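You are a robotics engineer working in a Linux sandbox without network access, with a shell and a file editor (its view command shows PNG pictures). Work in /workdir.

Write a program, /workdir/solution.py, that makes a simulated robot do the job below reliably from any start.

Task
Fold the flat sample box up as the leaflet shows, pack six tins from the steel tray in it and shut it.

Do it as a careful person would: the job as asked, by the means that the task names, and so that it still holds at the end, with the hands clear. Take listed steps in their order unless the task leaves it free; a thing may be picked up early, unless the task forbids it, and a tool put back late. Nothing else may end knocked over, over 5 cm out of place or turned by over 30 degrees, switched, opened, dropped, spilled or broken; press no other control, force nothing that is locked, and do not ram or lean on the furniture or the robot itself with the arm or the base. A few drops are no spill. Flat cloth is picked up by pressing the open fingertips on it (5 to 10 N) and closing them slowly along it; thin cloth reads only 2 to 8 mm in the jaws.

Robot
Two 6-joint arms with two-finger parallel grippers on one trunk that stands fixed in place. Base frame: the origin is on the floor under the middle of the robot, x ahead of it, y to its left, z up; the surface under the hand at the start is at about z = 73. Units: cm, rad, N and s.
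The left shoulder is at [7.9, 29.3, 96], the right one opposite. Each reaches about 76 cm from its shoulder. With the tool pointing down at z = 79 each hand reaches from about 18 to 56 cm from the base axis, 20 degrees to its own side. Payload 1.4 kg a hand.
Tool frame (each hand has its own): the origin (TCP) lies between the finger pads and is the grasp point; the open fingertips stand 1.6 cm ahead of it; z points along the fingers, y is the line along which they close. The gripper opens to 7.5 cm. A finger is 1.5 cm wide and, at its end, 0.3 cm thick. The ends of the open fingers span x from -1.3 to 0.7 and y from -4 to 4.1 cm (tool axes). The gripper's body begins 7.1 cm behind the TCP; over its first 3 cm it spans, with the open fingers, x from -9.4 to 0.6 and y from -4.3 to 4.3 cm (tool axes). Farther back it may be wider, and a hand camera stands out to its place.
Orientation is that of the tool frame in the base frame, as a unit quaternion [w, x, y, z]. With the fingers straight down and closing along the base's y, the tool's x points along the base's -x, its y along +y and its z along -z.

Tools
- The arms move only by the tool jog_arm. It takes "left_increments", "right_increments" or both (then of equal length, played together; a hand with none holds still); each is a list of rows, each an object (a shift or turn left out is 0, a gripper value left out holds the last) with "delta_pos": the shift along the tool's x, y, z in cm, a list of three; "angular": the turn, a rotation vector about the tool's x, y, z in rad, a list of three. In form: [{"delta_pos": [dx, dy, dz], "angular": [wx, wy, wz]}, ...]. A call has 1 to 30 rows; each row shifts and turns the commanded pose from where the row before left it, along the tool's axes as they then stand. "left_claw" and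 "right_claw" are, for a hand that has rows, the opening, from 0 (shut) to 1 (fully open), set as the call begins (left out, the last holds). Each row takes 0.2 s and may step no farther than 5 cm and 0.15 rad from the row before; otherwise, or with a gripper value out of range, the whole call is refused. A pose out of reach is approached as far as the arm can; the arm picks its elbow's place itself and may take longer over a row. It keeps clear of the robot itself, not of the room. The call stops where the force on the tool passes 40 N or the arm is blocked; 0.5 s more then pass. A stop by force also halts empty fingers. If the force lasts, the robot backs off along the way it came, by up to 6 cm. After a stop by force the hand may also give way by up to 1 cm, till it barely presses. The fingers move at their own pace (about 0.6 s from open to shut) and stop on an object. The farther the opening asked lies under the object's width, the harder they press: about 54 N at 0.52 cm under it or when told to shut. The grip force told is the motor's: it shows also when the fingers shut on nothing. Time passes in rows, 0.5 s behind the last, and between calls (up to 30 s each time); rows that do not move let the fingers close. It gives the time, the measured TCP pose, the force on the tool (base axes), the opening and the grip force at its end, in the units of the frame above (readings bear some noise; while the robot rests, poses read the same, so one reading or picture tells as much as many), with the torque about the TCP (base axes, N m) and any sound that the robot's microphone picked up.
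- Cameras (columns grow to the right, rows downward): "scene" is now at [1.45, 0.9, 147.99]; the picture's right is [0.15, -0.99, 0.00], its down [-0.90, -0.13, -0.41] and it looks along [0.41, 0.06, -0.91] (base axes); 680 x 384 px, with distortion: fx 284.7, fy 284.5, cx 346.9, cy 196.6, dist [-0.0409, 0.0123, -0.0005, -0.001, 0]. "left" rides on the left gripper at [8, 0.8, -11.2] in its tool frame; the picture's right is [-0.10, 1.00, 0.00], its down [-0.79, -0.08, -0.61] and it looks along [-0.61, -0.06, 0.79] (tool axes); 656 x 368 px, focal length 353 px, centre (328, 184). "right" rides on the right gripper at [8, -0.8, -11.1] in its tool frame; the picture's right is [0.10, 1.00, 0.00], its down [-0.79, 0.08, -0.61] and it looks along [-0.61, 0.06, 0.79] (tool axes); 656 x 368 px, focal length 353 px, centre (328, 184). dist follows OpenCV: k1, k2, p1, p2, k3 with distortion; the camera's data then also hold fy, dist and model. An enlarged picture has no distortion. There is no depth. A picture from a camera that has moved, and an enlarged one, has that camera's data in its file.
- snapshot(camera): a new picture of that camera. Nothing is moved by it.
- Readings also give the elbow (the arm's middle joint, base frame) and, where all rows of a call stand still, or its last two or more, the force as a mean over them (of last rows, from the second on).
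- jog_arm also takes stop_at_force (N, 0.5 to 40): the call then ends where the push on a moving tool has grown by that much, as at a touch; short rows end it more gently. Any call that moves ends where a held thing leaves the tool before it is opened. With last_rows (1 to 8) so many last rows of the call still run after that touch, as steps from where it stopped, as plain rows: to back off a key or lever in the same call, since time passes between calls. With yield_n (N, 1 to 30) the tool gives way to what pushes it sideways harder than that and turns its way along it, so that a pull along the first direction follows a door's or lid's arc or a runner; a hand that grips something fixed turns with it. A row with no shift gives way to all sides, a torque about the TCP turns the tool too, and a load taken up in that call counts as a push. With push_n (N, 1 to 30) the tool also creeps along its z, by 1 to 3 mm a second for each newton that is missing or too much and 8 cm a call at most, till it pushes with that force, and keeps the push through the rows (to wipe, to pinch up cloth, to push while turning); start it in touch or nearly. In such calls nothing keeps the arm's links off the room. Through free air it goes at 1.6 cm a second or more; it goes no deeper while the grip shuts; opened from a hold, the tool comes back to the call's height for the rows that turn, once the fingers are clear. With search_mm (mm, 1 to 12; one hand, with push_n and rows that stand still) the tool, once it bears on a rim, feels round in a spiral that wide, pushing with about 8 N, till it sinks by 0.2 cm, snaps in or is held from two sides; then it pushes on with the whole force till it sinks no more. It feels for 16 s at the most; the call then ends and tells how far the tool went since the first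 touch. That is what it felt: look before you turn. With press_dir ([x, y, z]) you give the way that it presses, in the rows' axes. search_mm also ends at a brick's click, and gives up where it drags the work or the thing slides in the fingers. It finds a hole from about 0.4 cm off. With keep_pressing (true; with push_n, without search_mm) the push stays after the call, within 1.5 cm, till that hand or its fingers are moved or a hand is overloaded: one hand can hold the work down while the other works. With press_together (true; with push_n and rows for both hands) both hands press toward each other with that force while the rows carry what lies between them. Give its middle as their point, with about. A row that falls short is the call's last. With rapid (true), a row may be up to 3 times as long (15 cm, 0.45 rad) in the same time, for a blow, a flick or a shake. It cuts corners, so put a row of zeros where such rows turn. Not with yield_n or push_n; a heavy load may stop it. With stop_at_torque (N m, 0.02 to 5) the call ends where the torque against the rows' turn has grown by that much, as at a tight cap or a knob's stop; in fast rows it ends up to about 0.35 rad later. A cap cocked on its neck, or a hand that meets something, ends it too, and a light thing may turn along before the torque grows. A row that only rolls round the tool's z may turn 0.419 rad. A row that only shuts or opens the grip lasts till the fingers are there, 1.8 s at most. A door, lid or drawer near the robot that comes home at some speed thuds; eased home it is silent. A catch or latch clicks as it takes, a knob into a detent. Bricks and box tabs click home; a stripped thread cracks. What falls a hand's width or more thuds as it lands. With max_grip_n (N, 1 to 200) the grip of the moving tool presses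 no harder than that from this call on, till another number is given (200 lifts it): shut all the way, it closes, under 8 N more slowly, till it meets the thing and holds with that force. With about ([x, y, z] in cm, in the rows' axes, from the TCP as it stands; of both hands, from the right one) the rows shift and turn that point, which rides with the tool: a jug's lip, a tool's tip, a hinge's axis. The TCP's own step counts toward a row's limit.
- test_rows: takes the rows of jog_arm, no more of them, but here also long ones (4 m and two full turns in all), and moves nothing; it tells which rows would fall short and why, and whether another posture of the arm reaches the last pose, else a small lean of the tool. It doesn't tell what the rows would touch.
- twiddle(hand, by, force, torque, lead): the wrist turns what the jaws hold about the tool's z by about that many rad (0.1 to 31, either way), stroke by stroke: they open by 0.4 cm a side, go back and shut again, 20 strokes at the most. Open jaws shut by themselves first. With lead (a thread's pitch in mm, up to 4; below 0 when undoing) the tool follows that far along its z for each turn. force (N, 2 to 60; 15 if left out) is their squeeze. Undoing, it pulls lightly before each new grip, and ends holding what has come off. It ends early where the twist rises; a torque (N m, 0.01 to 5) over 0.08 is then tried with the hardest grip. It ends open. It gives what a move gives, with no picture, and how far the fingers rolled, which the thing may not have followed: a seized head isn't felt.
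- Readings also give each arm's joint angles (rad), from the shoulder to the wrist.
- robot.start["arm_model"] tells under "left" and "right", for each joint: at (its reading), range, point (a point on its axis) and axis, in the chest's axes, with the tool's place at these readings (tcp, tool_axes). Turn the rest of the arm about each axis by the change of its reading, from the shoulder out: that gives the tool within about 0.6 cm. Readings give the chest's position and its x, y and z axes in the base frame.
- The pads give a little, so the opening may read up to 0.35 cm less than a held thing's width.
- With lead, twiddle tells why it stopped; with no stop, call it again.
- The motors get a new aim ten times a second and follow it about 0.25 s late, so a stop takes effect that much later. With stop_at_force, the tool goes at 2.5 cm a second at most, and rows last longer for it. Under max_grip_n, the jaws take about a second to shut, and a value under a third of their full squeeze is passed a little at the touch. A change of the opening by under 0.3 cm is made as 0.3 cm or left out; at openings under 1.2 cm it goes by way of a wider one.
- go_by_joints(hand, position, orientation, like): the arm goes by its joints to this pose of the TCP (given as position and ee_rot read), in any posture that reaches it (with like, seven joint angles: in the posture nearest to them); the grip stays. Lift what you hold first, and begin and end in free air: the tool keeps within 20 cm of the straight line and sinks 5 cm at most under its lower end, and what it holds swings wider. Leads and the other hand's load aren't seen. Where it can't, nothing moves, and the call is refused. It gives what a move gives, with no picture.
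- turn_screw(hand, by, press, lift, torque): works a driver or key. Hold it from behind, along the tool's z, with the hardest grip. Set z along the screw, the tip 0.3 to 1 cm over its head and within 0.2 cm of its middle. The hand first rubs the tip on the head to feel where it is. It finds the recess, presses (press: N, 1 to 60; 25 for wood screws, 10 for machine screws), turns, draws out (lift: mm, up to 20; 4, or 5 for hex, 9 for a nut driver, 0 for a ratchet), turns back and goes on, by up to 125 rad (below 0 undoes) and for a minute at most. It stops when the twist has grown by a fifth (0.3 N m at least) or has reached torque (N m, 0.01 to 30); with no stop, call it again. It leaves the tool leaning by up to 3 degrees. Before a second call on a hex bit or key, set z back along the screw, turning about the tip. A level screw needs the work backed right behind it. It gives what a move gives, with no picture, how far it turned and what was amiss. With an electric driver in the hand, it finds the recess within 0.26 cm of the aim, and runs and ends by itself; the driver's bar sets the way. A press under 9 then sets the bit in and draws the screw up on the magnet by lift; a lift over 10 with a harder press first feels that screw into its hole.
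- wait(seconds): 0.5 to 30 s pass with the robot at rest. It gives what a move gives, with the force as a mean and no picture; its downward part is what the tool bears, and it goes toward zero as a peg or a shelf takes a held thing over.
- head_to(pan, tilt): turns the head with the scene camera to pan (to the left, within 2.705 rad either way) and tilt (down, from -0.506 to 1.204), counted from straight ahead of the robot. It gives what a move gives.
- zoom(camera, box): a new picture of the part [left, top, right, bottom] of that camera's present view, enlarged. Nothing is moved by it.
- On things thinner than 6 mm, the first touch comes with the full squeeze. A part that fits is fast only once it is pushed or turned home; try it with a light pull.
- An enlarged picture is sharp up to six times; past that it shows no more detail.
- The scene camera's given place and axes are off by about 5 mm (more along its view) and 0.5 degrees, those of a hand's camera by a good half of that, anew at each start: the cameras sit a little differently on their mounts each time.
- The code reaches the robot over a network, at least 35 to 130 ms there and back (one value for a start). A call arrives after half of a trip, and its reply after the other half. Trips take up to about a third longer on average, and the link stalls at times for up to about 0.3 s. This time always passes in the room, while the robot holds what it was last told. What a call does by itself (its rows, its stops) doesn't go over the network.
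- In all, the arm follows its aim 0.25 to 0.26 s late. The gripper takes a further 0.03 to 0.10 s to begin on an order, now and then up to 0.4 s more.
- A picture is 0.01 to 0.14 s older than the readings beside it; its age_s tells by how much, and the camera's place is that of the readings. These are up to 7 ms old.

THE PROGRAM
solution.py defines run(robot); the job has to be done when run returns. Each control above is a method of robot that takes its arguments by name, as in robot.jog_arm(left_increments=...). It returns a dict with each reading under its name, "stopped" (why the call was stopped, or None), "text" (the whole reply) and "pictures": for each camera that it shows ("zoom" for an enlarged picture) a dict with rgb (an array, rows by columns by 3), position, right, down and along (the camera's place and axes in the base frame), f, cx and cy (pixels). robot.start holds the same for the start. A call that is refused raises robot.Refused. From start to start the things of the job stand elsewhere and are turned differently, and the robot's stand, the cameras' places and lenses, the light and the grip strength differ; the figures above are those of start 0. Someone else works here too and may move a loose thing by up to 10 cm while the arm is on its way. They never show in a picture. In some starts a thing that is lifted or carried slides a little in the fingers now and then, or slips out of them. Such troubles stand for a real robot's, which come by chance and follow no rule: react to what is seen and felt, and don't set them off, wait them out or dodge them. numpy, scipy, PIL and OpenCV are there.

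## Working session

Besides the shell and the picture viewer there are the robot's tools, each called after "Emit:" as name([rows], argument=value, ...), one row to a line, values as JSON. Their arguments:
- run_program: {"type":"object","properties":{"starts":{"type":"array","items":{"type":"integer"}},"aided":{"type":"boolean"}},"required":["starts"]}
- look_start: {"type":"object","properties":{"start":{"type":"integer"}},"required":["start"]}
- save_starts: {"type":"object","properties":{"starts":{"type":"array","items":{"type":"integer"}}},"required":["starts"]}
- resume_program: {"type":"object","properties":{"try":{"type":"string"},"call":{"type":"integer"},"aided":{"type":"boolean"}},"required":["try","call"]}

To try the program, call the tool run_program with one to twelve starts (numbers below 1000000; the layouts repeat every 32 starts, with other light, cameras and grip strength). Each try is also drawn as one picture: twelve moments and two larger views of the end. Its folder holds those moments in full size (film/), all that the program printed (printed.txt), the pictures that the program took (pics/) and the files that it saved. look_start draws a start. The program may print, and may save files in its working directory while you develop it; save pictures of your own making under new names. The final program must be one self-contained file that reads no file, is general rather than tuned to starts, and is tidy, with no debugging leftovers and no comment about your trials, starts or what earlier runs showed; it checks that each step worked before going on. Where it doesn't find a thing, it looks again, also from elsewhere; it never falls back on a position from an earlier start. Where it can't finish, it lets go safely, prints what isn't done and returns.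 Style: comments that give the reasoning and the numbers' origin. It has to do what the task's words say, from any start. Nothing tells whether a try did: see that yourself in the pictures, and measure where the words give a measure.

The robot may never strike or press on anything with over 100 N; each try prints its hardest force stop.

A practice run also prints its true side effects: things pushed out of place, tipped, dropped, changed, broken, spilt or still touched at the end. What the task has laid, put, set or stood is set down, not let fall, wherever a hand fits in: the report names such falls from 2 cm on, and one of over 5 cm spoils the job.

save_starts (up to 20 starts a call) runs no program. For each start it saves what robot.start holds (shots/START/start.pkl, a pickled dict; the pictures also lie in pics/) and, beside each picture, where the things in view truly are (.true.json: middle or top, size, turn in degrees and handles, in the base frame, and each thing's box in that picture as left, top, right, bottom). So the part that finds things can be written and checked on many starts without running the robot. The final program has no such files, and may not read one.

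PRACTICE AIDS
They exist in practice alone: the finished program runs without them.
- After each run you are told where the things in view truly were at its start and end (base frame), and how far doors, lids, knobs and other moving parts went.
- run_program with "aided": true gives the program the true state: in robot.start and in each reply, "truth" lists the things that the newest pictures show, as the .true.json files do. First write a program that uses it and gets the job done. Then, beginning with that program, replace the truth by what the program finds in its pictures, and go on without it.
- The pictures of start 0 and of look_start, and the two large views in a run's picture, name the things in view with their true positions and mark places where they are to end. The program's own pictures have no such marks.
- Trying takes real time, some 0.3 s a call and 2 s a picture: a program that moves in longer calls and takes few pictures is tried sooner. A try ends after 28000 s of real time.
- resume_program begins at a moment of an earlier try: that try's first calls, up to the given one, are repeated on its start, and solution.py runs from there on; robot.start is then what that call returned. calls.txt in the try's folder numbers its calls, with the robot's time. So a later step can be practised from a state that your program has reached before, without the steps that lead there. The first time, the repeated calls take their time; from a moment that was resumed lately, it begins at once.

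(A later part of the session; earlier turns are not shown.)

```bash
cd /workdir; cat dev/src/a_geom.py dev/src/b_card.py dev/src/c_view.py dev/src/d_arm.py
```

```text
from contextlib import suppress

import cv2
import numpy as np
from scipy.optimize import linear_sum_assignment
from scipy.spatial.distance import cdist
from scipy.spatial.transform import Rotation

X, Y, Z = np.eye(3)
rad, deg = np.radians, np.degrees


def unit(v):
    v = np.asarray(v, float)
    return v / np.linalg.norm(v, axis=-1, keepdims=True)


def rot(v):
    """Rotation matrix of a rotation vector."""
    angle = float(np.linalg.norm(v))
    if angle < 1e-12:
        return np.eye(3)
    x, y, z = np.asarray(v) / angle
    k = np.array([[0, -z, y], [z, 0, -x], [-y, x, 0]])
    return np.eye(3) + np.sin(angle) * k + (1 - np.cos(angle)) * k @ k


def rotvec(m):
    return Rotation.from_matrix(m).as_rotvec()


def frame(r=np.eye(3), p=(0, 0, 0)):
    t = np.eye(4)
    t[:3, :3], t[:3, 3] = r, p
    return t


def inverse(t):
    return frame(t[:3, :3].T, -t[:3, :3].T @ t[:3, 3])


def apply(t, points):
    return np.asarray(points, float) @ t[:3, :3].T + t[:3, 3]


def turn_about(point, v):
    """The rigid motion that turns by the rotation vector v about a point."""
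    r = rot(v)
    return frame(r, point - r @ point)


def axes(z, x_hint):
    """Tool axes with the fingers along z and x as near to x_hint as can be."""
    z = unit(z)
    x = unit(x_hint - z * (z @ np.asarray(x_hint, float)))
    return np.column_stack([x, np.cross(z, x), z])


# ---------------------------------------------------------------- the card
# Box frame: the origin is under the middle of the floor panel, v (its y) runs
# toward the front wall, u (its x) toward the "far" side, z up. The net was
# measured in rectified, enlarged pictures of the flat box (cm).
CARD = 0.3
SIDE_U, SIDE_TOP = 9.65, 14.62
EAR_V, WALL_V = 7.33, 7.66
RIM_V, INNER_V, INNER_END = 12.56, 13.24, 17.9
WING_U, FLAP_V, FLAP_END = 9.21, -26.9, -31.1
TIN_RADIUS, TIN_HEIGHT = 2.3, 2.2


class Slab:
    """A convex outline between two heights."""

    def __init__(self, outline, low, high):
        self.outline, self.low, self.high = np.array(outline, float), low, high
        self.ends = np.roll(self.outline, -1, axis=0)
        along = unit(self.ends - self.outline)
        area = np.sum(self.outline[:, 0] * self.ends[:, 1] - self.outline[:, 1] * self.ends[:, 0])
        self.normals = np.sign(area) * np.column_stack([along[:, 1], -along[:, 0]])
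        self.offsets = np.sum(self.outline * self.normals, 1)

    def outside(self, points):
        """How far points lie outside the outline."""
        return (points[..., :2] @ self.normals.T - self.offsets).max(-1)

    def distance(self, points):
        side, over = self.outside(points), np.maximum(self.low - points[..., 2], points[..., 2] - self.high)
        return np.where((side > 0) & (over > 0), np.hypot(side, over), np.maximum(side, over))


class Drum(Slab):
    """The body of a tin that stands upright."""

    def __init__(self, middle):
        self.middle, self.low, self.high = middle, middle[2] - TIN_HEIGHT / 2, middle[2] + TIN_HEIGHT / 2

    def outside(self, points):
        return np.linalg.norm(points[..., :2] - self.middle[:2], axis=-1) - TIN_RADIUS

    def corners(self):
        return np.array([self.middle + rot(Z * angle) @ [TIN_RADIUS + 0.2, 0, z * TIN_HEIGHT / 2]
                         for angle in rad(np.arange(0, 360, 30)) for z in (1, -1)])


class Panel(Slab):
    """A rigid piece of the net, hinged to its parent along a crease."""

    def __init__(self, parent, pivot, outward, outline, creases):
        super().__init__(outline, 0, CARD)
        self.parent = parent
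        self.pivot = np.array([*pivot, CARD / 2])
        self.outward = np.array([*outward, 0.0])
        self.axis = np.cross(self.outward, Z)  # a positive turn lifts the panel
        self.cuts = [cut for i, cut in enumerate(zip(self.outline, self.ends, self.normals)) if i not in creases]


def build_net():
    def band(w0, v0, w1, v1):
        return [(w0, v0), (w1, v1), (-w1, v1), (-w0, v0)]

    net = {"floor": Panel(None, (0, 0), (1, 0), band(SIDE_U, -WALL_V, SIDE_U, WALL_V), (0, 1, 2, 3))}
    net["front"] = Panel("floor", (0, WALL_V), (0, 1), band(9.87, WALL_V, 9.87, RIM_V), (1, 3))
    net["rim"] = Panel("front", (0, RIM_V), (0, 1), band(9.45, RIM_V, 9.4, INNER_V), (1, 3))
    net["inner"] = Panel("rim", (0, INNER_V), (0, 1), band(9.4, INNER_V, 9.08, INNER_END), (1, 3))
    net["back"] = Panel("floor", (0, -WALL_V), (0, -1), band(9.72, -WALL_V, 9.72, -RIM_V), (1, 3))
    net["lid"] = Panel("back", (0, -RIM_V), (0, -1), band(9.3, -RIM_V, 9.3, FLAP_V), (0, 1, 2, 3))
    net["flap"] = Panel("lid", (0, FLAP_V), (0, -1), band(8.7, FLAP_V, 7.72, FLAP_END), (3,))
    wing = [(WING_U, -13.35), (10.1, -13.55), (10.7, -13.95), (11.8, -15.05), (12.6, -16.3),
            (13.35, -17.8), (13.35, -24.75), (WING_U, -26.45)]
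    for name, s in (("far", 1), ("near", -1)):
        side = [(SIDE_U, -EAR_V), (SIDE_TOP, -EAR_V), (SIDE_TOP, EAR_V), (SIDE_U, EAR_V)]
        net[name] = Panel("floor", (s * SIDE_U, 0), (s, 0), np.multiply(side, (s, 1)), (0, 2, 3))
        ear = [(10.05, EAR_V), (14.43, EAR_V), (14.43, 11.15), (13.4, 13.15), (10.05, 13.15)]
        for end, e in (("front", 1), ("back", -1)):
            net[f"{name} {end} ear"] = Panel(name, (0, e * EAR_V), (0, e), np.multiply(ear, (s, e)), (0,))
        net[f"{name} wing"] = Panel("lid", (s * WING_U, 0), (s, 0), np.multiply(wing, (s, 1)), (7,))
    # The inner wall's free edge carries two tabs, and the floor two slots for them.
    for a, b, v in ((-9.08, -7.3, INNER_END), (-6.9, -3.8, 18.2), (-3.4, 3.4, INNER_END),
                    (3.8, 6.9, 18.2), (7.3, 9.08, INNER_END)):
        net["inner"].cuts.append((np.array([a, v]), np.array([b, v]), np.array([0.0, 1.0])))
    for s in (1, -1):
        for v, n in ((6.7, 1.0), (7.2, -1.0)):
            net["floor"].cuts.append((np.array([s * 3.7, v]), np.array([s * 7.0, v]), np.array([0.0, n])))
    return net


NET = build_net()
CREASES = [name for name in NET if name != "floor"]


def panel_frames(angles, base=np.eye(4)):
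    """For each panel, the motion that takes it from the flat net to its place."""
    frames = {"floor": base}
    for name in CREASES:
        panel = NET[name]
        frames[name] = frames[panel.parent] @ turn_about(panel.pivot, rad(angles.get(name, 0.0)) * panel.axis)
    return frames


def cut_samples(pitch=0.5):
    """Points on the cut edges, on both faces: panel, place, outward direction, face's normal."""
    rows = []
    for k, panel in enumerate(NET.values()):
        for a, b, n in panel.cuts:
            count = max(1, int(np.linalg.norm(b - a) / pitch))
            for t in (np.arange(count) + 0.5) / count:
                for z, face in ((CARD, 1), (0, -1)):
                    rows.append([k, *(a + t * (b - a)), z, *n, 0, 0, 0, face])
    rows = np.array(rows)
    return rows[:, 0].astype(int), rows[:, 1:4], rows[:, 4:7], rows[:, 7:10]


CUT_PANEL, CUT_POINT, CUT_OUT, CUT_FACE = cut_samples()


# ---------------------------------------------------------------- pictures
class View:
    """One picture, with its camera's pose (camera to base) and lens."""

    def __init__(self, camera, picture):
        self.camera = camera
        self.rgb = np.asarray(picture["rgb"], np.float32)
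        r = np.column_stack([picture["right"], picture["down"], picture["along"]])
        self.pose = frame(Rotation.from_matrix(r).as_matrix(), picture["position"])
        self.focal = np.array([picture["f"], picture.get("fy", picture["f"])])
        self.centre = np.array([picture["cx"], picture["cy"]]) - 0.5  # as array indices
        self.dist = np.array(picture.get("dist", np.zeros(5)), float)
        self.size = np.array(self.rgb.shape[1::-1])
        smooth = cv2.GaussianBlur(self.rgb, (0, 0), 0.7)
        # Green minus red is linear in a mixed pixel, so it places an edge truly;
        # divided by the brightness it tells card (0.2) from wood (-0.07) and greys (0).
        self.excess = smooth[..., 1] - smooth[..., 0]
        self.level = smooth[..., 1] + smooth[..., 0] + 10
        self.hidden = self.bare = np.zeros(self.excess.shape, np.uint8)  # for the card, and for the tins

    def project(self, points, pose=None):
        local = apply(inverse(self.pose if pose is None else pose), points)
        xy = np.clip(local[..., :2] / np.maximum(local[..., 2:], 1e-2), -3, 3)
        if self.dist.any():
            k1, k2, p1, p2, k3 = self.dist
            x, y = xy[..., 0], xy[..., 1]
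            r2 = x * x + y * y
            gain = 1 + r2 * (k1 + r2 * (k2 + r2 * k3))
            xy = np.stack([x * gain + 2 * p1 * x * y + p2 * (r2 + 2 * x * x),
                           y * gain + p1 * (r2 + 2 * y * y) + 2 * p2 * x * y], -1)
        return xy * self.focal + self.centre

    def onto_plane(self, pixels, height):
        """Where the rays through these pixels meet a level plane."""
        xy = (np.asarray(pixels, float).reshape(-1, 2) - self.centre) / self.focal
        if self.dist.any():
            xy = cv2.undistortPoints(xy[:, None], np.eye(3), self.dist)[:, 0]
        rays = np.column_stack([xy, np.ones(len(xy))]) @ self.pose[:3, :3].T
        eye = self.pose[:3, 3]
        return eye + rays * ((height - eye[2]) / np.minimum(rays[:, 2:], -1e-3))

    @staticmethod
    def sample(image, pixels):
        at = np.asarray(pixels, np.float32)
        flat = at.reshape(-1, at.shape[-2], 2)
        values = cv2.remap(image, flat[..., 0], flat[..., 1], cv2.INTER_LINEAR, borderMode=cv2.BORDER_REPLICATE)
        return values.reshape(at.shape[:-1] + image.shape[2:])

    def shows(self, pixels, mask=None):
        inside = np.all((pixels > 3) & (pixels < self.size - 4), -1)
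        index = np.clip(pixels, 0, self.size - 1).astype(int)
        return inside & ((self.hidden if mask is None else mask)[index[..., 1], index[..., 0]] == 0)

    def hide(self, points, pose=None, grow=0):
        """Mark the picture of a convex body, given by its corners, as not telling anything."""
        local = apply(inverse(self.pose if pose is None else pose), points)
        if (local[:, 2] > 1).sum() >= 3:
            hull = cv2.convexHull(self.project(points[local[:, 2] > 1], pose).astype(np.int32))
            cv2.fillConvexPoly(self.hidden, hull, 1)
            if grow:
                cv2.polylines(self.hidden, [hull], True, 1, 2 * grow)


GREEN = 0.09  # between the card's 0.2 and the 0.04 that a colour cast gives to grey


def first_panel_hit(frames, eye, targets):
    """For rays from the eye through the targets: the nearest panel's share of the way (inf: none)."""
    nearest = np.full(len(targets), np.inf)
    for name, panel in NET.items():
        back = inverse(frames[name])
        start, rays = apply(back, eye), (targets - eye) @ back[:3, :3].T
        face = CARD if start[2] > CARD / 2 else 0.0
        share = (face - start[2]) / np.where(np.abs(rays[:, 2]) < 1e-9, 1e-9, rays[:, 2])
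        hit = (share > 0) & (panel.outside(start + share[:, None] * rays) < 0)
        nearest = np.where(hit, np.minimum(nearest, share), nearest)
    return nearest


def place_cuts(frames, index):
    stack = np.array(list(frames[name] for name in NET))[CUT_PANEL[index]]
    turn = stack[:, :3, :3]
    return [np.einsum("nij,nj->ni", turn, CUT_POINT[index]) + stack[:, :3, 3],
            np.einsum("nij,nj->ni", turn, CUT_OUT[index]), np.einsum("nij,nj->ni", turn, CUT_FACE[index])]


def visible_cuts(view, pose, frames):
    """The cut edges at which this view should show green turning into something else.

    Gives their indices, pixels and outward directions in the picture. The cut
    itself is brown, so an edge shows against other card too if the cut faces the eye.
    """
    index = np.arange(len(CUT_PANEL))
    points, out, face = place_cuts(frames, index)
    eye = pose[:3, 3]
    sight = unit(eye - points)
    pixels = view.project(points, pose)
    keep = (np.sum(face * sight, 1) > 0.12) & view.shows(pixels)
    index, points, out, face, sight, pixels = (a[keep] for a in (index, points, out, face, sight, pixels))
    along = unit(view.project(points + 0.05 * np.cross(out, face), pose) - pixels + 1e-9)
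    normal = np.column_stack([along[:, 1], -along[:, 0]])
    normal *= np.sign(np.sum(normal * (view.project(points + 0.05 * out, pose) - pixels), 1))[:, None]
    distance = np.linalg.norm(eye - points, axis=1)
    pixel_size = distance / view.focal[0]
    unblocked = first_panel_hit(frames, eye, points - 0.1 * out) > 1 - 0.25 / distance
    cut_shows = CARD * np.sum(out * sight, 1) > 1.6 * pixel_size
    beside = points + (normal @ pose[:3, :2].T) * np.maximum(3 * pixel_size, 0.12)[:, None]
    on_table = np.isinf(first_panel_hit(frames, eye, beside))
    keep = unblocked & (cut_shows | on_table)
    return index[keep], pixels[keep], normal[keep]


def edge_strength(view, pixels, normal, reach):
    """Along each normal, at every pixel within reach: how clearly green ends there (0 to 1)."""
    steps = np.arange(-reach - 3, reach + 4)
    line = pixels[:, None] + steps[None, :, None] * normal[:, None]
    excess, level = view.sample(view.excess, line), view.sample(view.level, line)
    inner = (excess[:, :-6] + excess[:, 1:-5]) / (level[:, :-6] + level[:, 1:-5])
    fall = (excess[:, 2:-4] - excess[:, 4:-2]) / np.minimum(level[:, 1:-5], 400)
    outer = np.minimum(excess[:, 4:-2] / level[:, 4:-2], excess[:, 5:-1] / level[:, 5:-1])
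    good = (inner > GREEN) & (outer < 0.7 * inner) & view.shows(line[:, 1:-5]) & view.shows(line[:, 5:-1])
    return np.where(good, np.maximum(fall, 0), 0.0)


def find_edges(view, pixels, normal, reach):
    """The nearest clear end of the green along each normal, each within its reach: pixels, or nan."""
    if not len(pixels):
        return np.zeros(0)
    widest = int(np.ceil(reach.max())) + 1
    strength = edge_strength(view, pixels, normal, widest)
    peak = (strength[:, 1:-1] >= strength[:, :-2]) & (strength[:, 1:-1] >= strength[:, 2:]) & (strength[:, 1:-1] > 0.035)
    offsets = np.arange(-widest + 1, widest)
    share = np.abs(offsets) / reach[:, None]
    merit = np.where(peak & (share <= 1), np.minimum(strength[:, 1:-1], 0.1) * np.exp(-2 * share ** 2), 0)
    best = merit.argmax(1)
    rows = np.arange(len(best))
    a, b, c = strength[rows, best], strength[rows, best + 1], strength[rows, best + 2]
    fine = np.where((a > 0) & (c > 0), 0.5 * (a - c) / np.minimum(a - 2 * b + c, -1e-6), 0)
    return np.where(merit.max(1) > 0, offsets[best] + fine, np.nan)



# ---------------------------------------------------------------- the arms
# Link sizes (cm) and joint ranges (rad) are those of robot.start["arm_model"].
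# The left arm is the mirror image of the right one.
SIGN = {"left": -1, "right": 1}
SHOULDER_OUT, SHOULDER_Z, UPPER_ARM, FOREARM, FOREARM_BEND, WRIST_LINK = 2.0, 96.0, 26.4, 25.22, 0.2403, 7.39
WRIST_TO_TCP = np.array([4.41, 0.0, 16.63])
JOINT_LOW = np.array([-2.583, -1.536, 0.035, -1.536, 0.035, -2.059])
JOINT_HIGH = np.array([3.019, 2.059, 3.054, 1.536, 3.107, 2.059])


def arm_base(hand):
    return np.array([6.0, -30.0 * SIGN[hand], 0.0])


def arm_chain(hand, q):
    """The tool's pose for six joint angles, and each joint's point and axis."""
    s = SIGN[hand]
    plane = rot(Z * s * q[0])
    out, across = plane[:, 0], plane[:, 1]
    points = [arm_base(hand), arm_base(hand) + SHOULDER_OUT * out + SHOULDER_Z * Z]
    for length, slope in ((UPPER_ARM, q[1]), (FOREARM, q[1] + q[2] - FOREARM_BEND), (WRIST_LINK, sum(q[1:4]))):
        points.append(points[-1] + length * (np.sin(slope) * out + np.cos(slope) * Z))
    wrist = plane @ rot(Y * sum(q[1:4])) @ rot(X * s * (q[4] - np.pi / 2))
    r = wrist @ rot(Z * s * q[5])
    joint_axes = [s * Z, across, across, across, s * wrist[:, 0], s * wrist[:, 2]]
    return frame(r, points[-1] + r @ WRIST_TO_TCP), np.array(points + points[-1:]), np.array(joint_axes)


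def arm_angles(hand, poses):
    """Elbow-up joint angles for tool poses (any number), and the room left to the nearest joint limit."""
    s = SIGN[hand]
    r = poses[..., :3, :3]
    wrist = poses[..., :3, 3] - r @ WRIST_TO_TCP - arm_base(hand)
    bearing = np.arctan2(wrist[..., 1], wrist[..., 0])
    c, n = np.cos(bearing)[..., None], np.sin(bearing)[..., None]
    out, across = c * r[..., 0, :] + n * r[..., 1, :], c * r[..., 1, :] - n * r[..., 0, :]
    pitch = np.arctan2(out[..., 2], r[..., 2, 2]) % (2 * np.pi)
    far = np.hypot(wrist[..., 0], wrist[..., 1]) - SHOULDER_OUT - WRIST_LINK * np.sin(pitch)
    up = wrist[..., 2] - SHOULDER_Z - WRIST_LINK * np.cos(pitch)
    cosine = (far ** 2 + up ** 2 - UPPER_ARM ** 2 - FOREARM ** 2) / (2 * UPPER_ARM * FOREARM)
    bend = np.arccos(np.clip(cosine, -1, 1))
    lean = np.arctan2(far, up) - np.arctan2(FOREARM * np.sin(bend), UPPER_ARM + FOREARM * np.cos(bend))
    q = np.stack([s * bearing, lean, bend + FOREARM_BEND, pitch - lean - bend - FOREARM_BEND,
                  np.pi / 2 - s * np.arcsin(np.clip(across[..., 2], -1, 1)),
                  s * np.arctan2(across[..., 0], across[..., 1])], -1)
    room = np.minimum(q - JOINT_LOW, JOINT_HIGH - q).min(-1)
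    return q, np.minimum(room, np.where(cosine < 1, 0.5 * bend - 0.1, -0.1 - 3 * (cosine - 1)))


# The hand in its tool frame, from the robot's description and its outline in the
# hand cameras. A finger's cross sections: z, x from, x to, thickness.
FINGER = ((1.6, -0.6, 0.7, 0.28), (-1.4, -4.1, 0.7, 0.8), (-6.2, -9.4, 0.7, 2.5))
TIP, OPEN = 1.6, 7.5  # the fingertips' lead over the TCP, and the widest opening


def box_corners(x, y, z):
    return np.array([[a, b, c] for a in x for b in y for c in z], float)


def finger_pieces(opening):
    """The corners of each finger's two convex halves."""
    pieces = []
    for side in (1, -1):
        rings = [box_corners((x0, x1), side * (opening / 2 + np.array([0, thick])), (z,)) for z, x0, x1, thick in FINGER]
        pieces += [np.vstack(rings[:2]), np.vstack(rings[1:])]
    return pieces


def hand_pieces(opening):
    half = max(4.6, opening / 2 + 2.6)
    return finger_pieces(opening) + [box_corners((-9.4, 0.9), (-half, half), (-6.4, -10.1))]


WRIST_PIECES = [box_corners((-7.6, -1.2), (-3.2, 3.2), (-10, -20)),  # the gripper's motor
                box_corners((5.5, 10.8), (-3, 3), (-10, -14.8)),  # the camera
                box_corners((-2, 7), (-1.3, 1.3), (-12, -15))]  # its stalk


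def link_piece(a, b, radius):
    return np.vstack([p + box_corners(*[(-radius, radius)] * 3) * 0.85 for p in (a, b)])


def arm_pieces(hand, q, opening):
    """Convex pieces that cover the whole arm, in the base frame."""
    tool, points, _ = arm_chain(hand, q)
    links = [link_piece(a, b, r) for a, b, r in zip(points[1:4], points[2:5], (6, 5, 4.5))]
    return [apply(tool, piece) for piece in hand_pieces(opening) + WRIST_PIECES] + links


def sag(hand, q):
    """How far the joints give under the arm's weight, beyond their mean (degrees).

    Hand-camera views of a known object give 0.25 and 0.6 degrees per N m at the
    elbow and the wrist; the masses (kg) need only be rough for that.
    """
    tool, points, joint_axes = arm_chain(hand, q)
    loads = ((1.0, (points[2] + points[3]) / 2), (0.4, points[4]), (0.8, apply(tool, [-3.5, 0, -10])))
    torque = [sum(0.0981 * m * joint_axes[j] @ np.cross(at - points[j], -Z) for m, at in loads[j - 2:]) for j in (2, 3)]
    return np.array([0, 0, 0.25 * (torque[0] - 4.0), 0.6 * (torque[1] - 0.7), 0, 0])
```

```bash
cd /workdir; cat dev/src/e_world.py dev/src/e_yfind.py dev/src/e_zroom.py
```

```text
# ---------------------------------------------------------------- what is where
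TABLE_Z = 73.0
HANDS = ("left", "right")


def blocks(**sizes):
    ends = np.cumsum(list(sizes.values()))
    return {name: np.arange(end - size, end) for (name, size), end in zip(sizes.items(), ends)}


# The state, in cm and degrees. A joint truly stands at its reading plus a fixed
# offset plus a small play that changes as it moves; a mount is a camera's error.
SLOT = blocks(box=6, creases=len(CREASES), scene_mount=6, left_offset=6, left_play=6, left_mount=6,
              right_offset=6, right_play=6, right_mount=6)
SLOT.update({name: SLOT["creases"][[k]] for k, name in enumerate(CREASES)})
PLAY = np.array([0.12, 0.12, 0.15, 0.3, 0.3, 0.2])
# The hand cameras' places in their tool frames; the pictures' own are noisy.
LENS = {hand: frame(Rotation.from_matrix(np.array([[0.098 * s, -0.787, -0.609], [0.995, 0.078 * s, 0.059 * s],
                                                   [0, -0.612, 0.791]])).as_matrix(), [8.0, -0.79 * s, -11.2])
        for hand, s in SIGN.items()}


def carried_by(crease):
    """For each panel: does it turn with this crease?"""
    def hangs(name):
        return name is not None and (name == crease or hangs(NET[name].parent))
    return np.array([hangs(name) for name in NET])


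CARRIED = {name: carried_by(name) for name in CREASES}


def twists(pose_of, x, slots):
    """How a pose moves (shift at the origin, turn) per unit of each of these state values."""
    back, result = inverse(pose_of(x)), []
    for k in slots:
        nudged = x.copy()
        nudged[k] += 1e-4
        d = (pose_of(nudged) @ back) / 1e-4
        result.append([*d[:3, 3], d[2, 1], d[0, 2], d[1, 0]])
    return np.array(result).T


class World:
    """A Kalman filter over the box, its creases, and the errors of arms and cameras."""

    def __init__(self):
        spread = np.zeros(SLOT["right_mount"][-1] + 1)
        spread[SLOT["box"]] = 1
        spread[SLOT["creases"]] = 0.3
        spread[SLOT["scene_mount"]] = [0.5, 0.5, 0.8, 0.5, 0.5, 0.5]
        for hand in HANDS:
            spread[SLOT[hand + "_offset"]] = [1.0, 1.3, 1.5, 3.0, 2.0, 2.0]
            spread[SLOT[hand + "_play"]] = PLAY
            spread[SLOT[hand + "_mount"]] = [0.2, 0.2, 0.25, 0.3, 0.3, 0.3]
        self.x, self.cov = np.zeros(len(spread)), np.diag(spread ** 2)
        self.joints, self.opening = {}, {}

    def assume(self, name, value, spread):
        """Forget what was known of a part of the state, and take this instead."""
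        slots = SLOT[name]
        self.cov[slots, :] = self.cov[:, slots] = 0
        self.cov[slots, slots] = np.square(spread)
        self.x[slots] = value

    def doubt(self, name, spread):
        self.cov[SLOT[name], SLOT[name]] += np.square(spread)

    def spread(self, name):
        return np.sqrt(self.cov[SLOT[name], SLOT[name]])

    def put_box(self, pose, shift=0.5, turn=2.0, loose=False):
        """The box is about at this pose: flat on the table, or loose in height and tilt."""
        yaw = np.arctan2(pose[1, 0], pose[0, 0])
        tilt = deg(rotvec(rot(-Z * yaw) @ pose[:3, :3]))[:2] if loose else (0, 0)
        self.assume("box", [*pose[:2, 3], pose[2, 3] - TABLE_Z if loose else 0, *tilt, deg(yaw)],
                    [shift, shift, shift if loose else 0.03, *[turn if loose else 0.1] * 2, turn])

    def note_readings(self, reply):
        for hand in HANDS:
            q = np.delete(reply[hand + "_joint angles"], 2)
            # The play is new after about half a radian of travel.
            keep = np.exp(-np.abs(q - self.joints.get(hand, q)) / 0.5)
            slots = SLOT[hand + "_play"]
            self.x[slots] *= keep
            self.cov[slots, :] *= keep[:, None]
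            self.cov[:, slots] *= keep
            self.cov[slots, slots] += PLAY ** 2 * (1 - keep ** 2)
            self.joints[hand], self.opening[hand] = q, reply[hand + "_grip_width"]

    def box(self, x=None):
        b = (self.x if x is None else x)[SLOT["box"]]
        return frame(rot(Z * rad(b[5])) @ rot(rad([b[3], b[4], 0])), b[:3] + TABLE_Z * Z)

    def angles(self, x=None):
        return dict(zip(CREASES, (self.x if x is None else x)[SLOT["creases"]]))

    def frames(self, x=None):
        return panel_frames(self.angles(x), self.box(x))

    def joint_error(self, hand, q, x):
        return rad(x[SLOT[hand + "_offset"]] + x[SLOT[hand + "_play"]] + sag(hand, q))

    def true_joints(self, hand, x=None):
        return self.joints[hand] + self.joint_error(hand, self.joints[hand], self.x if x is None else x)

    def tool(self, hand, x=None):
        """Where the tool truly is."""
        return arm_chain(hand, self.true_joints(hand, x))[0]

    def reading_for(self, hand, pose):
        """The pose to command for the tool to be truly at this one."""
        q = arm_angles(hand, pose)[0]
        return arm_chain(hand, q - self.joint_error(hand, q, self.x))[0] @ inverse(arm_chain(hand, q)[0]) @ pose

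    def pose_for(self, hand, reading):
        q = arm_angles(hand, reading)[0]
        return arm_chain(hand, q + self.joint_error(hand, q, self.x))[0] @ inverse(arm_chain(hand, q)[0]) @ reading

    def camera(self, view, x=None):
        x = self.x if x is None else x
        mount = x[SLOT[view.camera + "_mount"]]
        if view.camera == "scene":
            return frame(rot(rad(mount[3:])) @ view.pose[:3, :3], view.pose[:3, 3] + mount[:3])
        return self.tool(view.camera, x) @ LENS[view.camera] @ frame(rot(rad(mount[3:])), mount[:3])

    def view(self, camera, picture):
        """A picture taken at the last readings, with the arms masked out."""
        view = View(camera, picture)
        pose = self.camera(view)
        for hand in HANDS:
            pieces = arm_pieces(hand, self.true_joints(hand), self.opening[hand])
            for piece in pieces[:5] if hand == camera else pieces:
                view.hide(piece, pose, grow=12 if hand == camera else 3)
        return view

    def edge_slopes(self, view, x, index, normal):
        """Pixels of these edge points, and how they move along their normals with the state."""
        frames, pose = self.frames(x), self.camera(view, x)
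        points = place_cuts(frames, index)[0]
        pixels = view.project(points, pose)
        pull = np.column_stack([np.sum((view.project(points + 0.01 * e, pose) - pixels) * normal, 1) / 0.01 for e in (X, Y, Z)])
        wrench = np.hstack([pull, np.cross(points, pull)])
        slope = np.zeros((len(index), len(x)))
        slope[:, SLOT["box"]] = wrench @ twists(self.box, x, SLOT["box"])
        for name in CREASES:
            axis = rad(frames[name][:3, :3] @ NET[name].axis)
            twist = np.r_[np.cross(apply(frames[name], NET[name].pivot), axis), axis]
            slope[:, SLOT[name][0]] = (wrench @ twist) * CARRIED[name][CUT_PANEL[index]]
        slots = np.concatenate([SLOT[key] for key in SLOT if key.startswith(view.camera + "_")])
        slope[:, slots] = -wrench @ twists(lambda at: self.camera(view, at), x, slots)
        return pixels, slope

    def fit(self, views, start=None, rounds=9):
        """Move the state till the model's cut edges lie on those seen (iterated Kalman update).

        Each edge is looked for only as far off as the state's doubt allows, and
        counts the less the farther it lies from what the others say. Gives the
        new state, its covariance, and the edge points expected and found.
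        """
        x = (self.x if start is None else start).copy()
        prior = np.linalg.inv(self.cov)
        cov = self.cov
        for turn in range(rounds):
            rows = []
            for view in views:
                index, _, normal = visible_cuts(view, self.camera(view, x), self.frames(x))
                pixels, slope = self.edge_slopes(view, x, index, normal)
                doubt = np.sqrt(np.einsum("ij,jk,ik->i", slope, cov, slope))
                reach = np.clip(2.5 * doubt + 2.5, 3, 45)
                rows.append((index, find_edges(view, pixels, normal, reach), slope, reach))
            index, offset, slope, reach = (np.concatenate(column) for column in zip(*rows))
            expected, ok = index, ~np.isnan(offset)
            index, offset, slope, reach = index[ok], offset[ok], slope[ok], reach[ok]
            step = np.zeros(len(x))
            for scale in (0.6, 0.4, 0.3, 0.25, 0.25):
                # Neighbouring points share their errors, hence a noise of over a pixel.
                trust = 1 / (1 + ((slope @ step - offset) / (scale * reach)) ** 2) ** 2 / (0.6 * reach) ** 2
                weight = prior + slope.T @ (slope * trust[:, None])
                step = np.linalg.solve(weight, prior @ (self.x - x) + slope.T @ (trust * offset))
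            x += step
            cov = np.linalg.inv(weight) + self.cov * 0.25 ** (turn + 1) * (turn < rounds - 3)
        return x, cov, expected, index[np.abs(slope @ step - offset) < 1.5]

    def update(self, views, start=None, share=0.6):
        """Take in what the views show, if enough of the expected edges are there."""
        x, cov, expected, found = self.fit(views, start)
        good = len(found) >= max(12, share * len(expected))
        if good:
            self.x, self.cov = x, (cov + cov.T) / 2
        self.expected, self.found = expected, found
        return good


def top_view(view, pose, height, corner, size, pitch):
    """The pixels of a level grid: rows along x, columns along y."""
    grid = np.mgrid[:size[0], :size[1]].transpose(1, 2, 0) * pitch + corner
    pixels = view.project(np.dstack([grid, np.full(size, height)]), pose)
    return pixels, view.shows(pixels)


def find_blank(view, pose):
    """The flat blank's pose by its green shape, at any turn, and the share of it that shows."""
    pitch, corner, half = 0.5, np.array([-25.0, -100.0]), 70
    pixels, shown = top_view(view, pose, TABLE_Z + CARD, corner, (280, 400), pitch)
    green = view.sample(view.excess, pixels) / view.sample(view.level, pixels) > GREEN
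    evidence = (np.where(green, 1, -1) * shown).astype(np.float32)
    grid = np.mgrid[-half:half + 1, -half:half + 1].transpose(1, 2, 0) * pitch
    outside = np.min([panel.outside(grid) for panel in NET.values()], 0)
    shape = np.where(outside < 0, 1, np.where(outside < 2, -1, 0)).astype(np.float32)
    best = (-np.inf,)
    for yaw in range(-180, 180, 4):
        turned = cv2.warpAffine(shape, cv2.getRotationMatrix2D((half, half), yaw, 1), shape.shape)
        score = cv2.matchTemplate(evidence, turned, cv2.TM_CCORR)
        cell = np.unravel_index(score.argmax(), score.shape)
        best = max(best, (score[cell] / np.abs(shape).sum(), yaw, cell))
    score, yaw, cell = best
    return frame(rot(Z * rad(yaw)), [*(corner + (np.array(cell) + half) * pitch), TABLE_Z]), score


# ---------------------------------------------------------------- the other things
TRAY_FLOOR = 0.4  # the tray's floor over the table


def find_tins(view, pose, height, corner, size, pitch):
    """The middles of the tins whose lids lie at this height, best first, each with its score (0 to 1).

    A lid's cream label is 2.05 cm in radius. In blue it is brighter than
    its gold rim, the tray, the table and the card, and that all the way round.
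    """
    pixels, _ = top_view(view, pose, height, corner, np.round(np.divide(size, pitch)).astype(int), pitch)
    shown = view.shows(pixels, view.bare).astype(np.float32)
    blue = np.log(cv2.GaussianBlur(view.sample(view.rgb[..., 2], pixels), (0, 0), 0.6) + 10)

    def at(image, radius, way):
        move = np.column_stack([np.eye(2), -radius * way[::-1] / pitch])
        return cv2.warpAffine(image, move, image.shape[::-1])

    plain = cv2.morphologyEx(blue, cv2.MORPH_CLOSE, np.ones((int(0.3 / pitch) * 2 + 1,) * 2))  # without the print
    falls = []
    for angle in np.linspace(0, 2 * np.pi, 24, endpoint=False):
        way = np.array([np.cos(angle), np.sin(angle)])
        inside = np.minimum(at(plain, 1.0, way), at(plain, 1.7, way))
        fall = inside - np.minimum(at(blue, 2.2, way), at(blue, 2.2 + 2 * pitch, way))
        seen = np.minimum(*(at(shown, radius, way) for radius in (1.5, 2.5))) > 0.5
        falls.append(np.where(seen, np.clip(fall / 0.25, -1, 1), 0.4))
    score = cv2.GaussianBlur(np.sort(falls, 0)[:12].mean(0), (0, 0), 0.15 / pitch)
    found = []
    while score.max() > 0.5:
        cell = np.array(np.unravel_index(score.argmax(), score.shape))
        cells = np.argwhere(score > 0.9 * score.max())
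        middle = cells[np.linalg.norm(cells - cell, axis=1) < 1 / pitch].mean(0)
        found.append((np.r_[corner + middle * pitch, height - TIN_HEIGHT / 2], score.max()))
        cv2.circle(score, cell[::-1].tolist(), int(4 / pitch), 0, -1)
    return found


# ---------------------------------------------------------------- keeping clear
def finger_section(z):
    """A finger's slanted edge (x) and its thickness at this z."""
    zs, slanted, _, thick = np.array(FINGER[::-1]).T
    return np.interp(z, zs, slanted), np.interp(z, zs, thick)


def build_balls():
    """Balls that cover the hand: x, y, z, radius, room to keep, and which jaw carries them (or 0)."""
    balls = []
    for z in (1.45, 0.9, 0.3, -0.4, -1.2, -2.1, -3.1, -4.3, -5.6):
        slanted, thick = finger_section(z)
        radius = thick / 2
        for x in np.linspace(slanted + radius, 0.7 - radius, 2 + int((0.7 - slanted) / max(1.0, thick))):
            balls += [(x, side * radius, z, radius, 0.25 + 0.05 * (1.6 - z), side) for side in (1, -1)]
    balls += [(x, y, -8.3, 1.9, 0.8, 0) for x in (-7.6, -5.3, -3.1, -0.9) for y in (-3, 0, 3)]
    balls += [(-4.4, 0, -12.5, 3.4, 1.2, 0), (-4.4, 0, -16.6, 4.3, 1.5, 0), (8.1, 0, -12.4, 3.5, 1.2, 0),
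              (1, 0, -13.5, 1.7, 1.2, 0), (4, 0, -13.5, 1.7, 1.2, 0)]
    return np.array(balls)


HAND_BALLS = build_balls()
LINK_RADII = np.array([6, 6, 6, 6.5, 5.5, 5, 5, 5, 5])
RADII = np.r_[HAND_BALLS[:, 3], LINK_RADII]
KEEP = np.r_[HAND_BALLS[:, 4], np.full(len(LINK_RADII), 1.5)]
ON_FINGER = np.r_[HAND_BALLS[:, 5] != 0, np.zeros(len(LINK_RADII), bool)]
AT_TIP = np.r_[HAND_BALLS[:, 2] > 0, np.zeros(len(LINK_RADII), bool)]
ON_HAND = np.arange(len(RADII)) < len(HAND_BALLS)
# The robot stops its arms well short of each other and of its body; test_rows tells by how much.
APART = RADII + np.r_[np.where(HAND_BALLS[:-5, 5] != 0, 1.25, 1.5), 1.25, 3.5, 1, 1, 1, np.full(len(LINK_RADII), 2.1)]
BULKY = (RADII > 0.7) | (np.r_[HAND_BALLS[:, 2], LINK_RADII * 0] > 1)
ROBOT_BODY = [Slab([(-20, -52), (16.5, -52), (16.5, 52), (-20, 52)], 82.5, 91),  # the plate that carries the arms
              Slab([(-8, -8), (8, -8), (8, 8), (-8, 8)], 0, 160)]  # the trunk and the head's mast


def arm_balls(hand, poses, q, opening):
    """The centres of the balls that cover hand and arm, for any number of poses."""
    local = HAND_BALLS[:, :3] + np.outer(HAND_BALLS[:, 5], Y) * opening / 2
    on_hand = np.einsum("...ij,nj->...ni", poses[..., :3, :3], local) + poses[..., None, :3, 3]
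    out = np.stack([np.cos(q[..., 0]), SIGN[hand] * np.sin(q[..., 0]), 0 * q[..., 0]], -1)
    shoulder = arm_base(hand) + SHOULDER_OUT * out + SHOULDER_Z * Z
    lean, slope = q[..., 1:2], q[..., 1:2] + q[..., 2:3] - FOREARM_BEND
    elbow = shoulder + UPPER_ARM * (np.sin(lean) * out + np.cos(lean) * Z)
    wrist = elbow + FOREARM * (np.sin(slope) * out + np.cos(slope) * Z)
    links = [shoulder + t * (elbow - shoulder) for t in (0.25, 0.5, 0.75, 1)] + [elbow + t * (wrist - elbow) for t in np.linspace(0.2, 1, 5)]
    return np.concatenate([on_hand, np.stack(links, -2)], -2)


class Stage:
    """One moment of a move: the jaws' opening, the panels' places, and what the fingers may touch."""

    def __init__(self, opening, frames, touched=()):
        self.opening, self.frames, self.touched = opening, frames, touched


class Room:
    """The table's front edge and the things that stand about."""

    def __init__(self, edge, things):
        self.edge, self.things = edge, things
        self.loose = []  # the middles of the tins outside the box
        self.packed = []  # and of those in it, in its frame
        self.table = Slab([(edge, -150), (200, -150), (200, 150), (edge, 150)], 0, TABLE_Z)

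    def put_tray(self, middle, yaw):
        """The tray measures 24 by 16 cm, and its rim is 1.2 cm high."""
        def slab(x, y, height):
            return Slab(apply(frame(rot(Z * yaw), [*middle[:2], 0]), box_corners(x, y, (0,))[[0, 1, 3, 2]])[:, :2], TABLE_Z, TABLE_Z + height)

        self.things["tray"] = slab((-12, 12), (-8, 8), TRAY_FLOOR)
        for s in (1, -1):
            self.things["tray's end", s] = slab((11.6 * s, 12 * s), (-8, 8), 1.2)
            self.things["tray's side", s] = slab((-12, 12), (7.6 * s, 8 * s), 1.2)

    def obstacles(self):
        return [*self.things.values(), *map(Drum, self.loose)]

    def has_room_for(self, frames, gap):
        """Would the box lie safely on the table like this, and clear of the other things?"""
        outline = place_cuts(frames, np.arange(0, len(CUT_PANEL), 4))[0]
        floor = apply(frames["floor"], [[0, 0, 0], [0, -6, 0]])  # the lid draws the weight 6 cm back
        return floor[0, 0] > self.edge + 6 + gap and floor[1, 0] > self.edge + 3 + gap and \
            all(slab.distance(outline).min() > gap for slab in self.obstacles())

    def places(self, best):
        """Poses for the box on the table, beginning with the best (x, y, yaw)."""
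        grid = np.mgrid[36:51:2, -31:0:2, -15:36:10].reshape(3, -1).T
        away = np.abs((grid - best) / [2, 2, 8]).sum(1)
        return [frame(rot(Z * rad(yaw)), [x, y, TABLE_Z]) for x, y, yaw in grid[np.argsort(away)]]

    def spare(self, hand, poses, stages, other=None):
        """For each candidate's poses (one per stage): the least room to spare, in cm.

        A twentieth of a radian to a joint's limit counts as a centimetre. Other
        holds the centres of the other arm's balls, in one or more of its poses.
        """
        q, room = arm_angles(hand, poses)
        steady = np.abs(np.diff(q, axis=1)).max((1, 2), initial=0) < 2.5
        spare = np.where(steady, 20 * room.min(1) - 1, -9.0)
        for k, stage in enumerate(stages):
            live = np.flatnonzero(spare > 0)
            balls = arm_balls(hand, poses[live, k], q[live, k], stage.opening)
            gaps = np.where(ON_FINGER & ("table" in stage.touched), 9, self.table.distance(balls))
            for slab in self.obstacles():
                gaps = np.minimum(gaps, slab.distance(balls))
            for middle in self.packed:
                gap = Drum(apply(stage.frames["floor"], middle)).distance(balls)
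                gaps = np.minimum(gaps, np.where(AT_TIP & ("tin" in stage.touched), 9, gap))
            for slab in ROBOT_BODY:
                gaps = np.minimum(gaps, np.where(ON_HAND, slab.distance(balls), 99))
            for name, panel in NET.items():
                gap = panel.distance(apply(inverse(stage.frames[name]), balls))
                gaps = np.minimum(gaps, np.where(ON_FINGER & (name in stage.touched), 9, gap))
            spare[live] = np.minimum(spare[live], (gaps - RADII - KEEP).min(1))
            if other is not None and len(live) and (k == 0 or np.ptp(poses[live, k - 1:k + 1], axis=1).any()):
                theirs = other.reshape(-1, len(RADII), 3)[:, BULKY]
                apart = cdist(balls[:, BULKY].reshape(-1, 3), theirs.reshape(-1, 3)) - np.tile(APART[BULKY], len(theirs))
                spare[live] = np.minimum(spare[live], (apart.min(1).reshape(len(live), -1) - APART[BULKY]).min(1))
        return spare


def leanings(tilts, bearings=12, rolls=12):
    """Tool orientations: each tilt from straight down, toward every bearing, at every roll."""
    down = np.diag([-1.0, 1, -1])
    return np.array([rot(rad(tilt) * np.array([np.cos(b), np.sin(b), 0])) @ rot(Z * roll) @ down
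                     for tilt in tilts for b in np.linspace(0, 2 * np.pi, bearings if tilt else 1, endpoint=False)
                     for roll in np.linspace(0, 2 * np.pi, rolls, endpoint=False)])


def slant(turns):
    return np.arccos(-turns[..., 2, 2].clip(-1, 1))


def frames_of(turns, places):
    poses = np.zeros(np.broadcast_shapes(turns.shape[:-2], np.shape(places)[:-1]) + (4, 4))
    poses[..., :3, :3], poses[..., :3, 3], poses[..., 3, 3] = turns, places, 1
    return poses


def finger_edges(opening, sides=(1, -1)):
    """Points along the four long edges of the fingers, in the tool frame."""
    z = np.arange(1.6, -6.2, -0.25)
    slanted, thick = finger_section(z)
    return np.vstack([np.column_stack([x, side * (opening / 2 + y), z])
                      for side in sides for x in (slanted, 0 * z + 0.7) for y in (0 * z, thick)])


def touching(turns, place, name, point, face, opening=0.0, sides=(1, -1)):
    """Tool poses with the fingertips at a point of a panel, drawn back till they just touch it.

    Place is the panel's frame, and face is 1 for its upper face and -1 for its underside.
    Also gives how far up the finger the touch may come, if angles are off by 5 degrees.
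    """
    tip = np.array([0, np.mean(sides) * (opening / 2 + 0.14), TIP])
    local = finger_edges(opening, sides) - tip
    edges = local @ np.swapaxes(place[:3, :3].T @ turns, 1, 2) + [*point, 0]
    depths = np.where(NET[name].outside(edges) < 0, -face * edges[..., 2], -9)
    up = -local[(depths - 0.09 * local[:, 2]).argmax(1), 2]
    seat = np.array([*point, CARD * (face > 0)]) + np.outer(face * np.maximum(depths.max(1), 0), Z)
    return frames_of(turns, apply(place, seat) - turns @ tip), up
```

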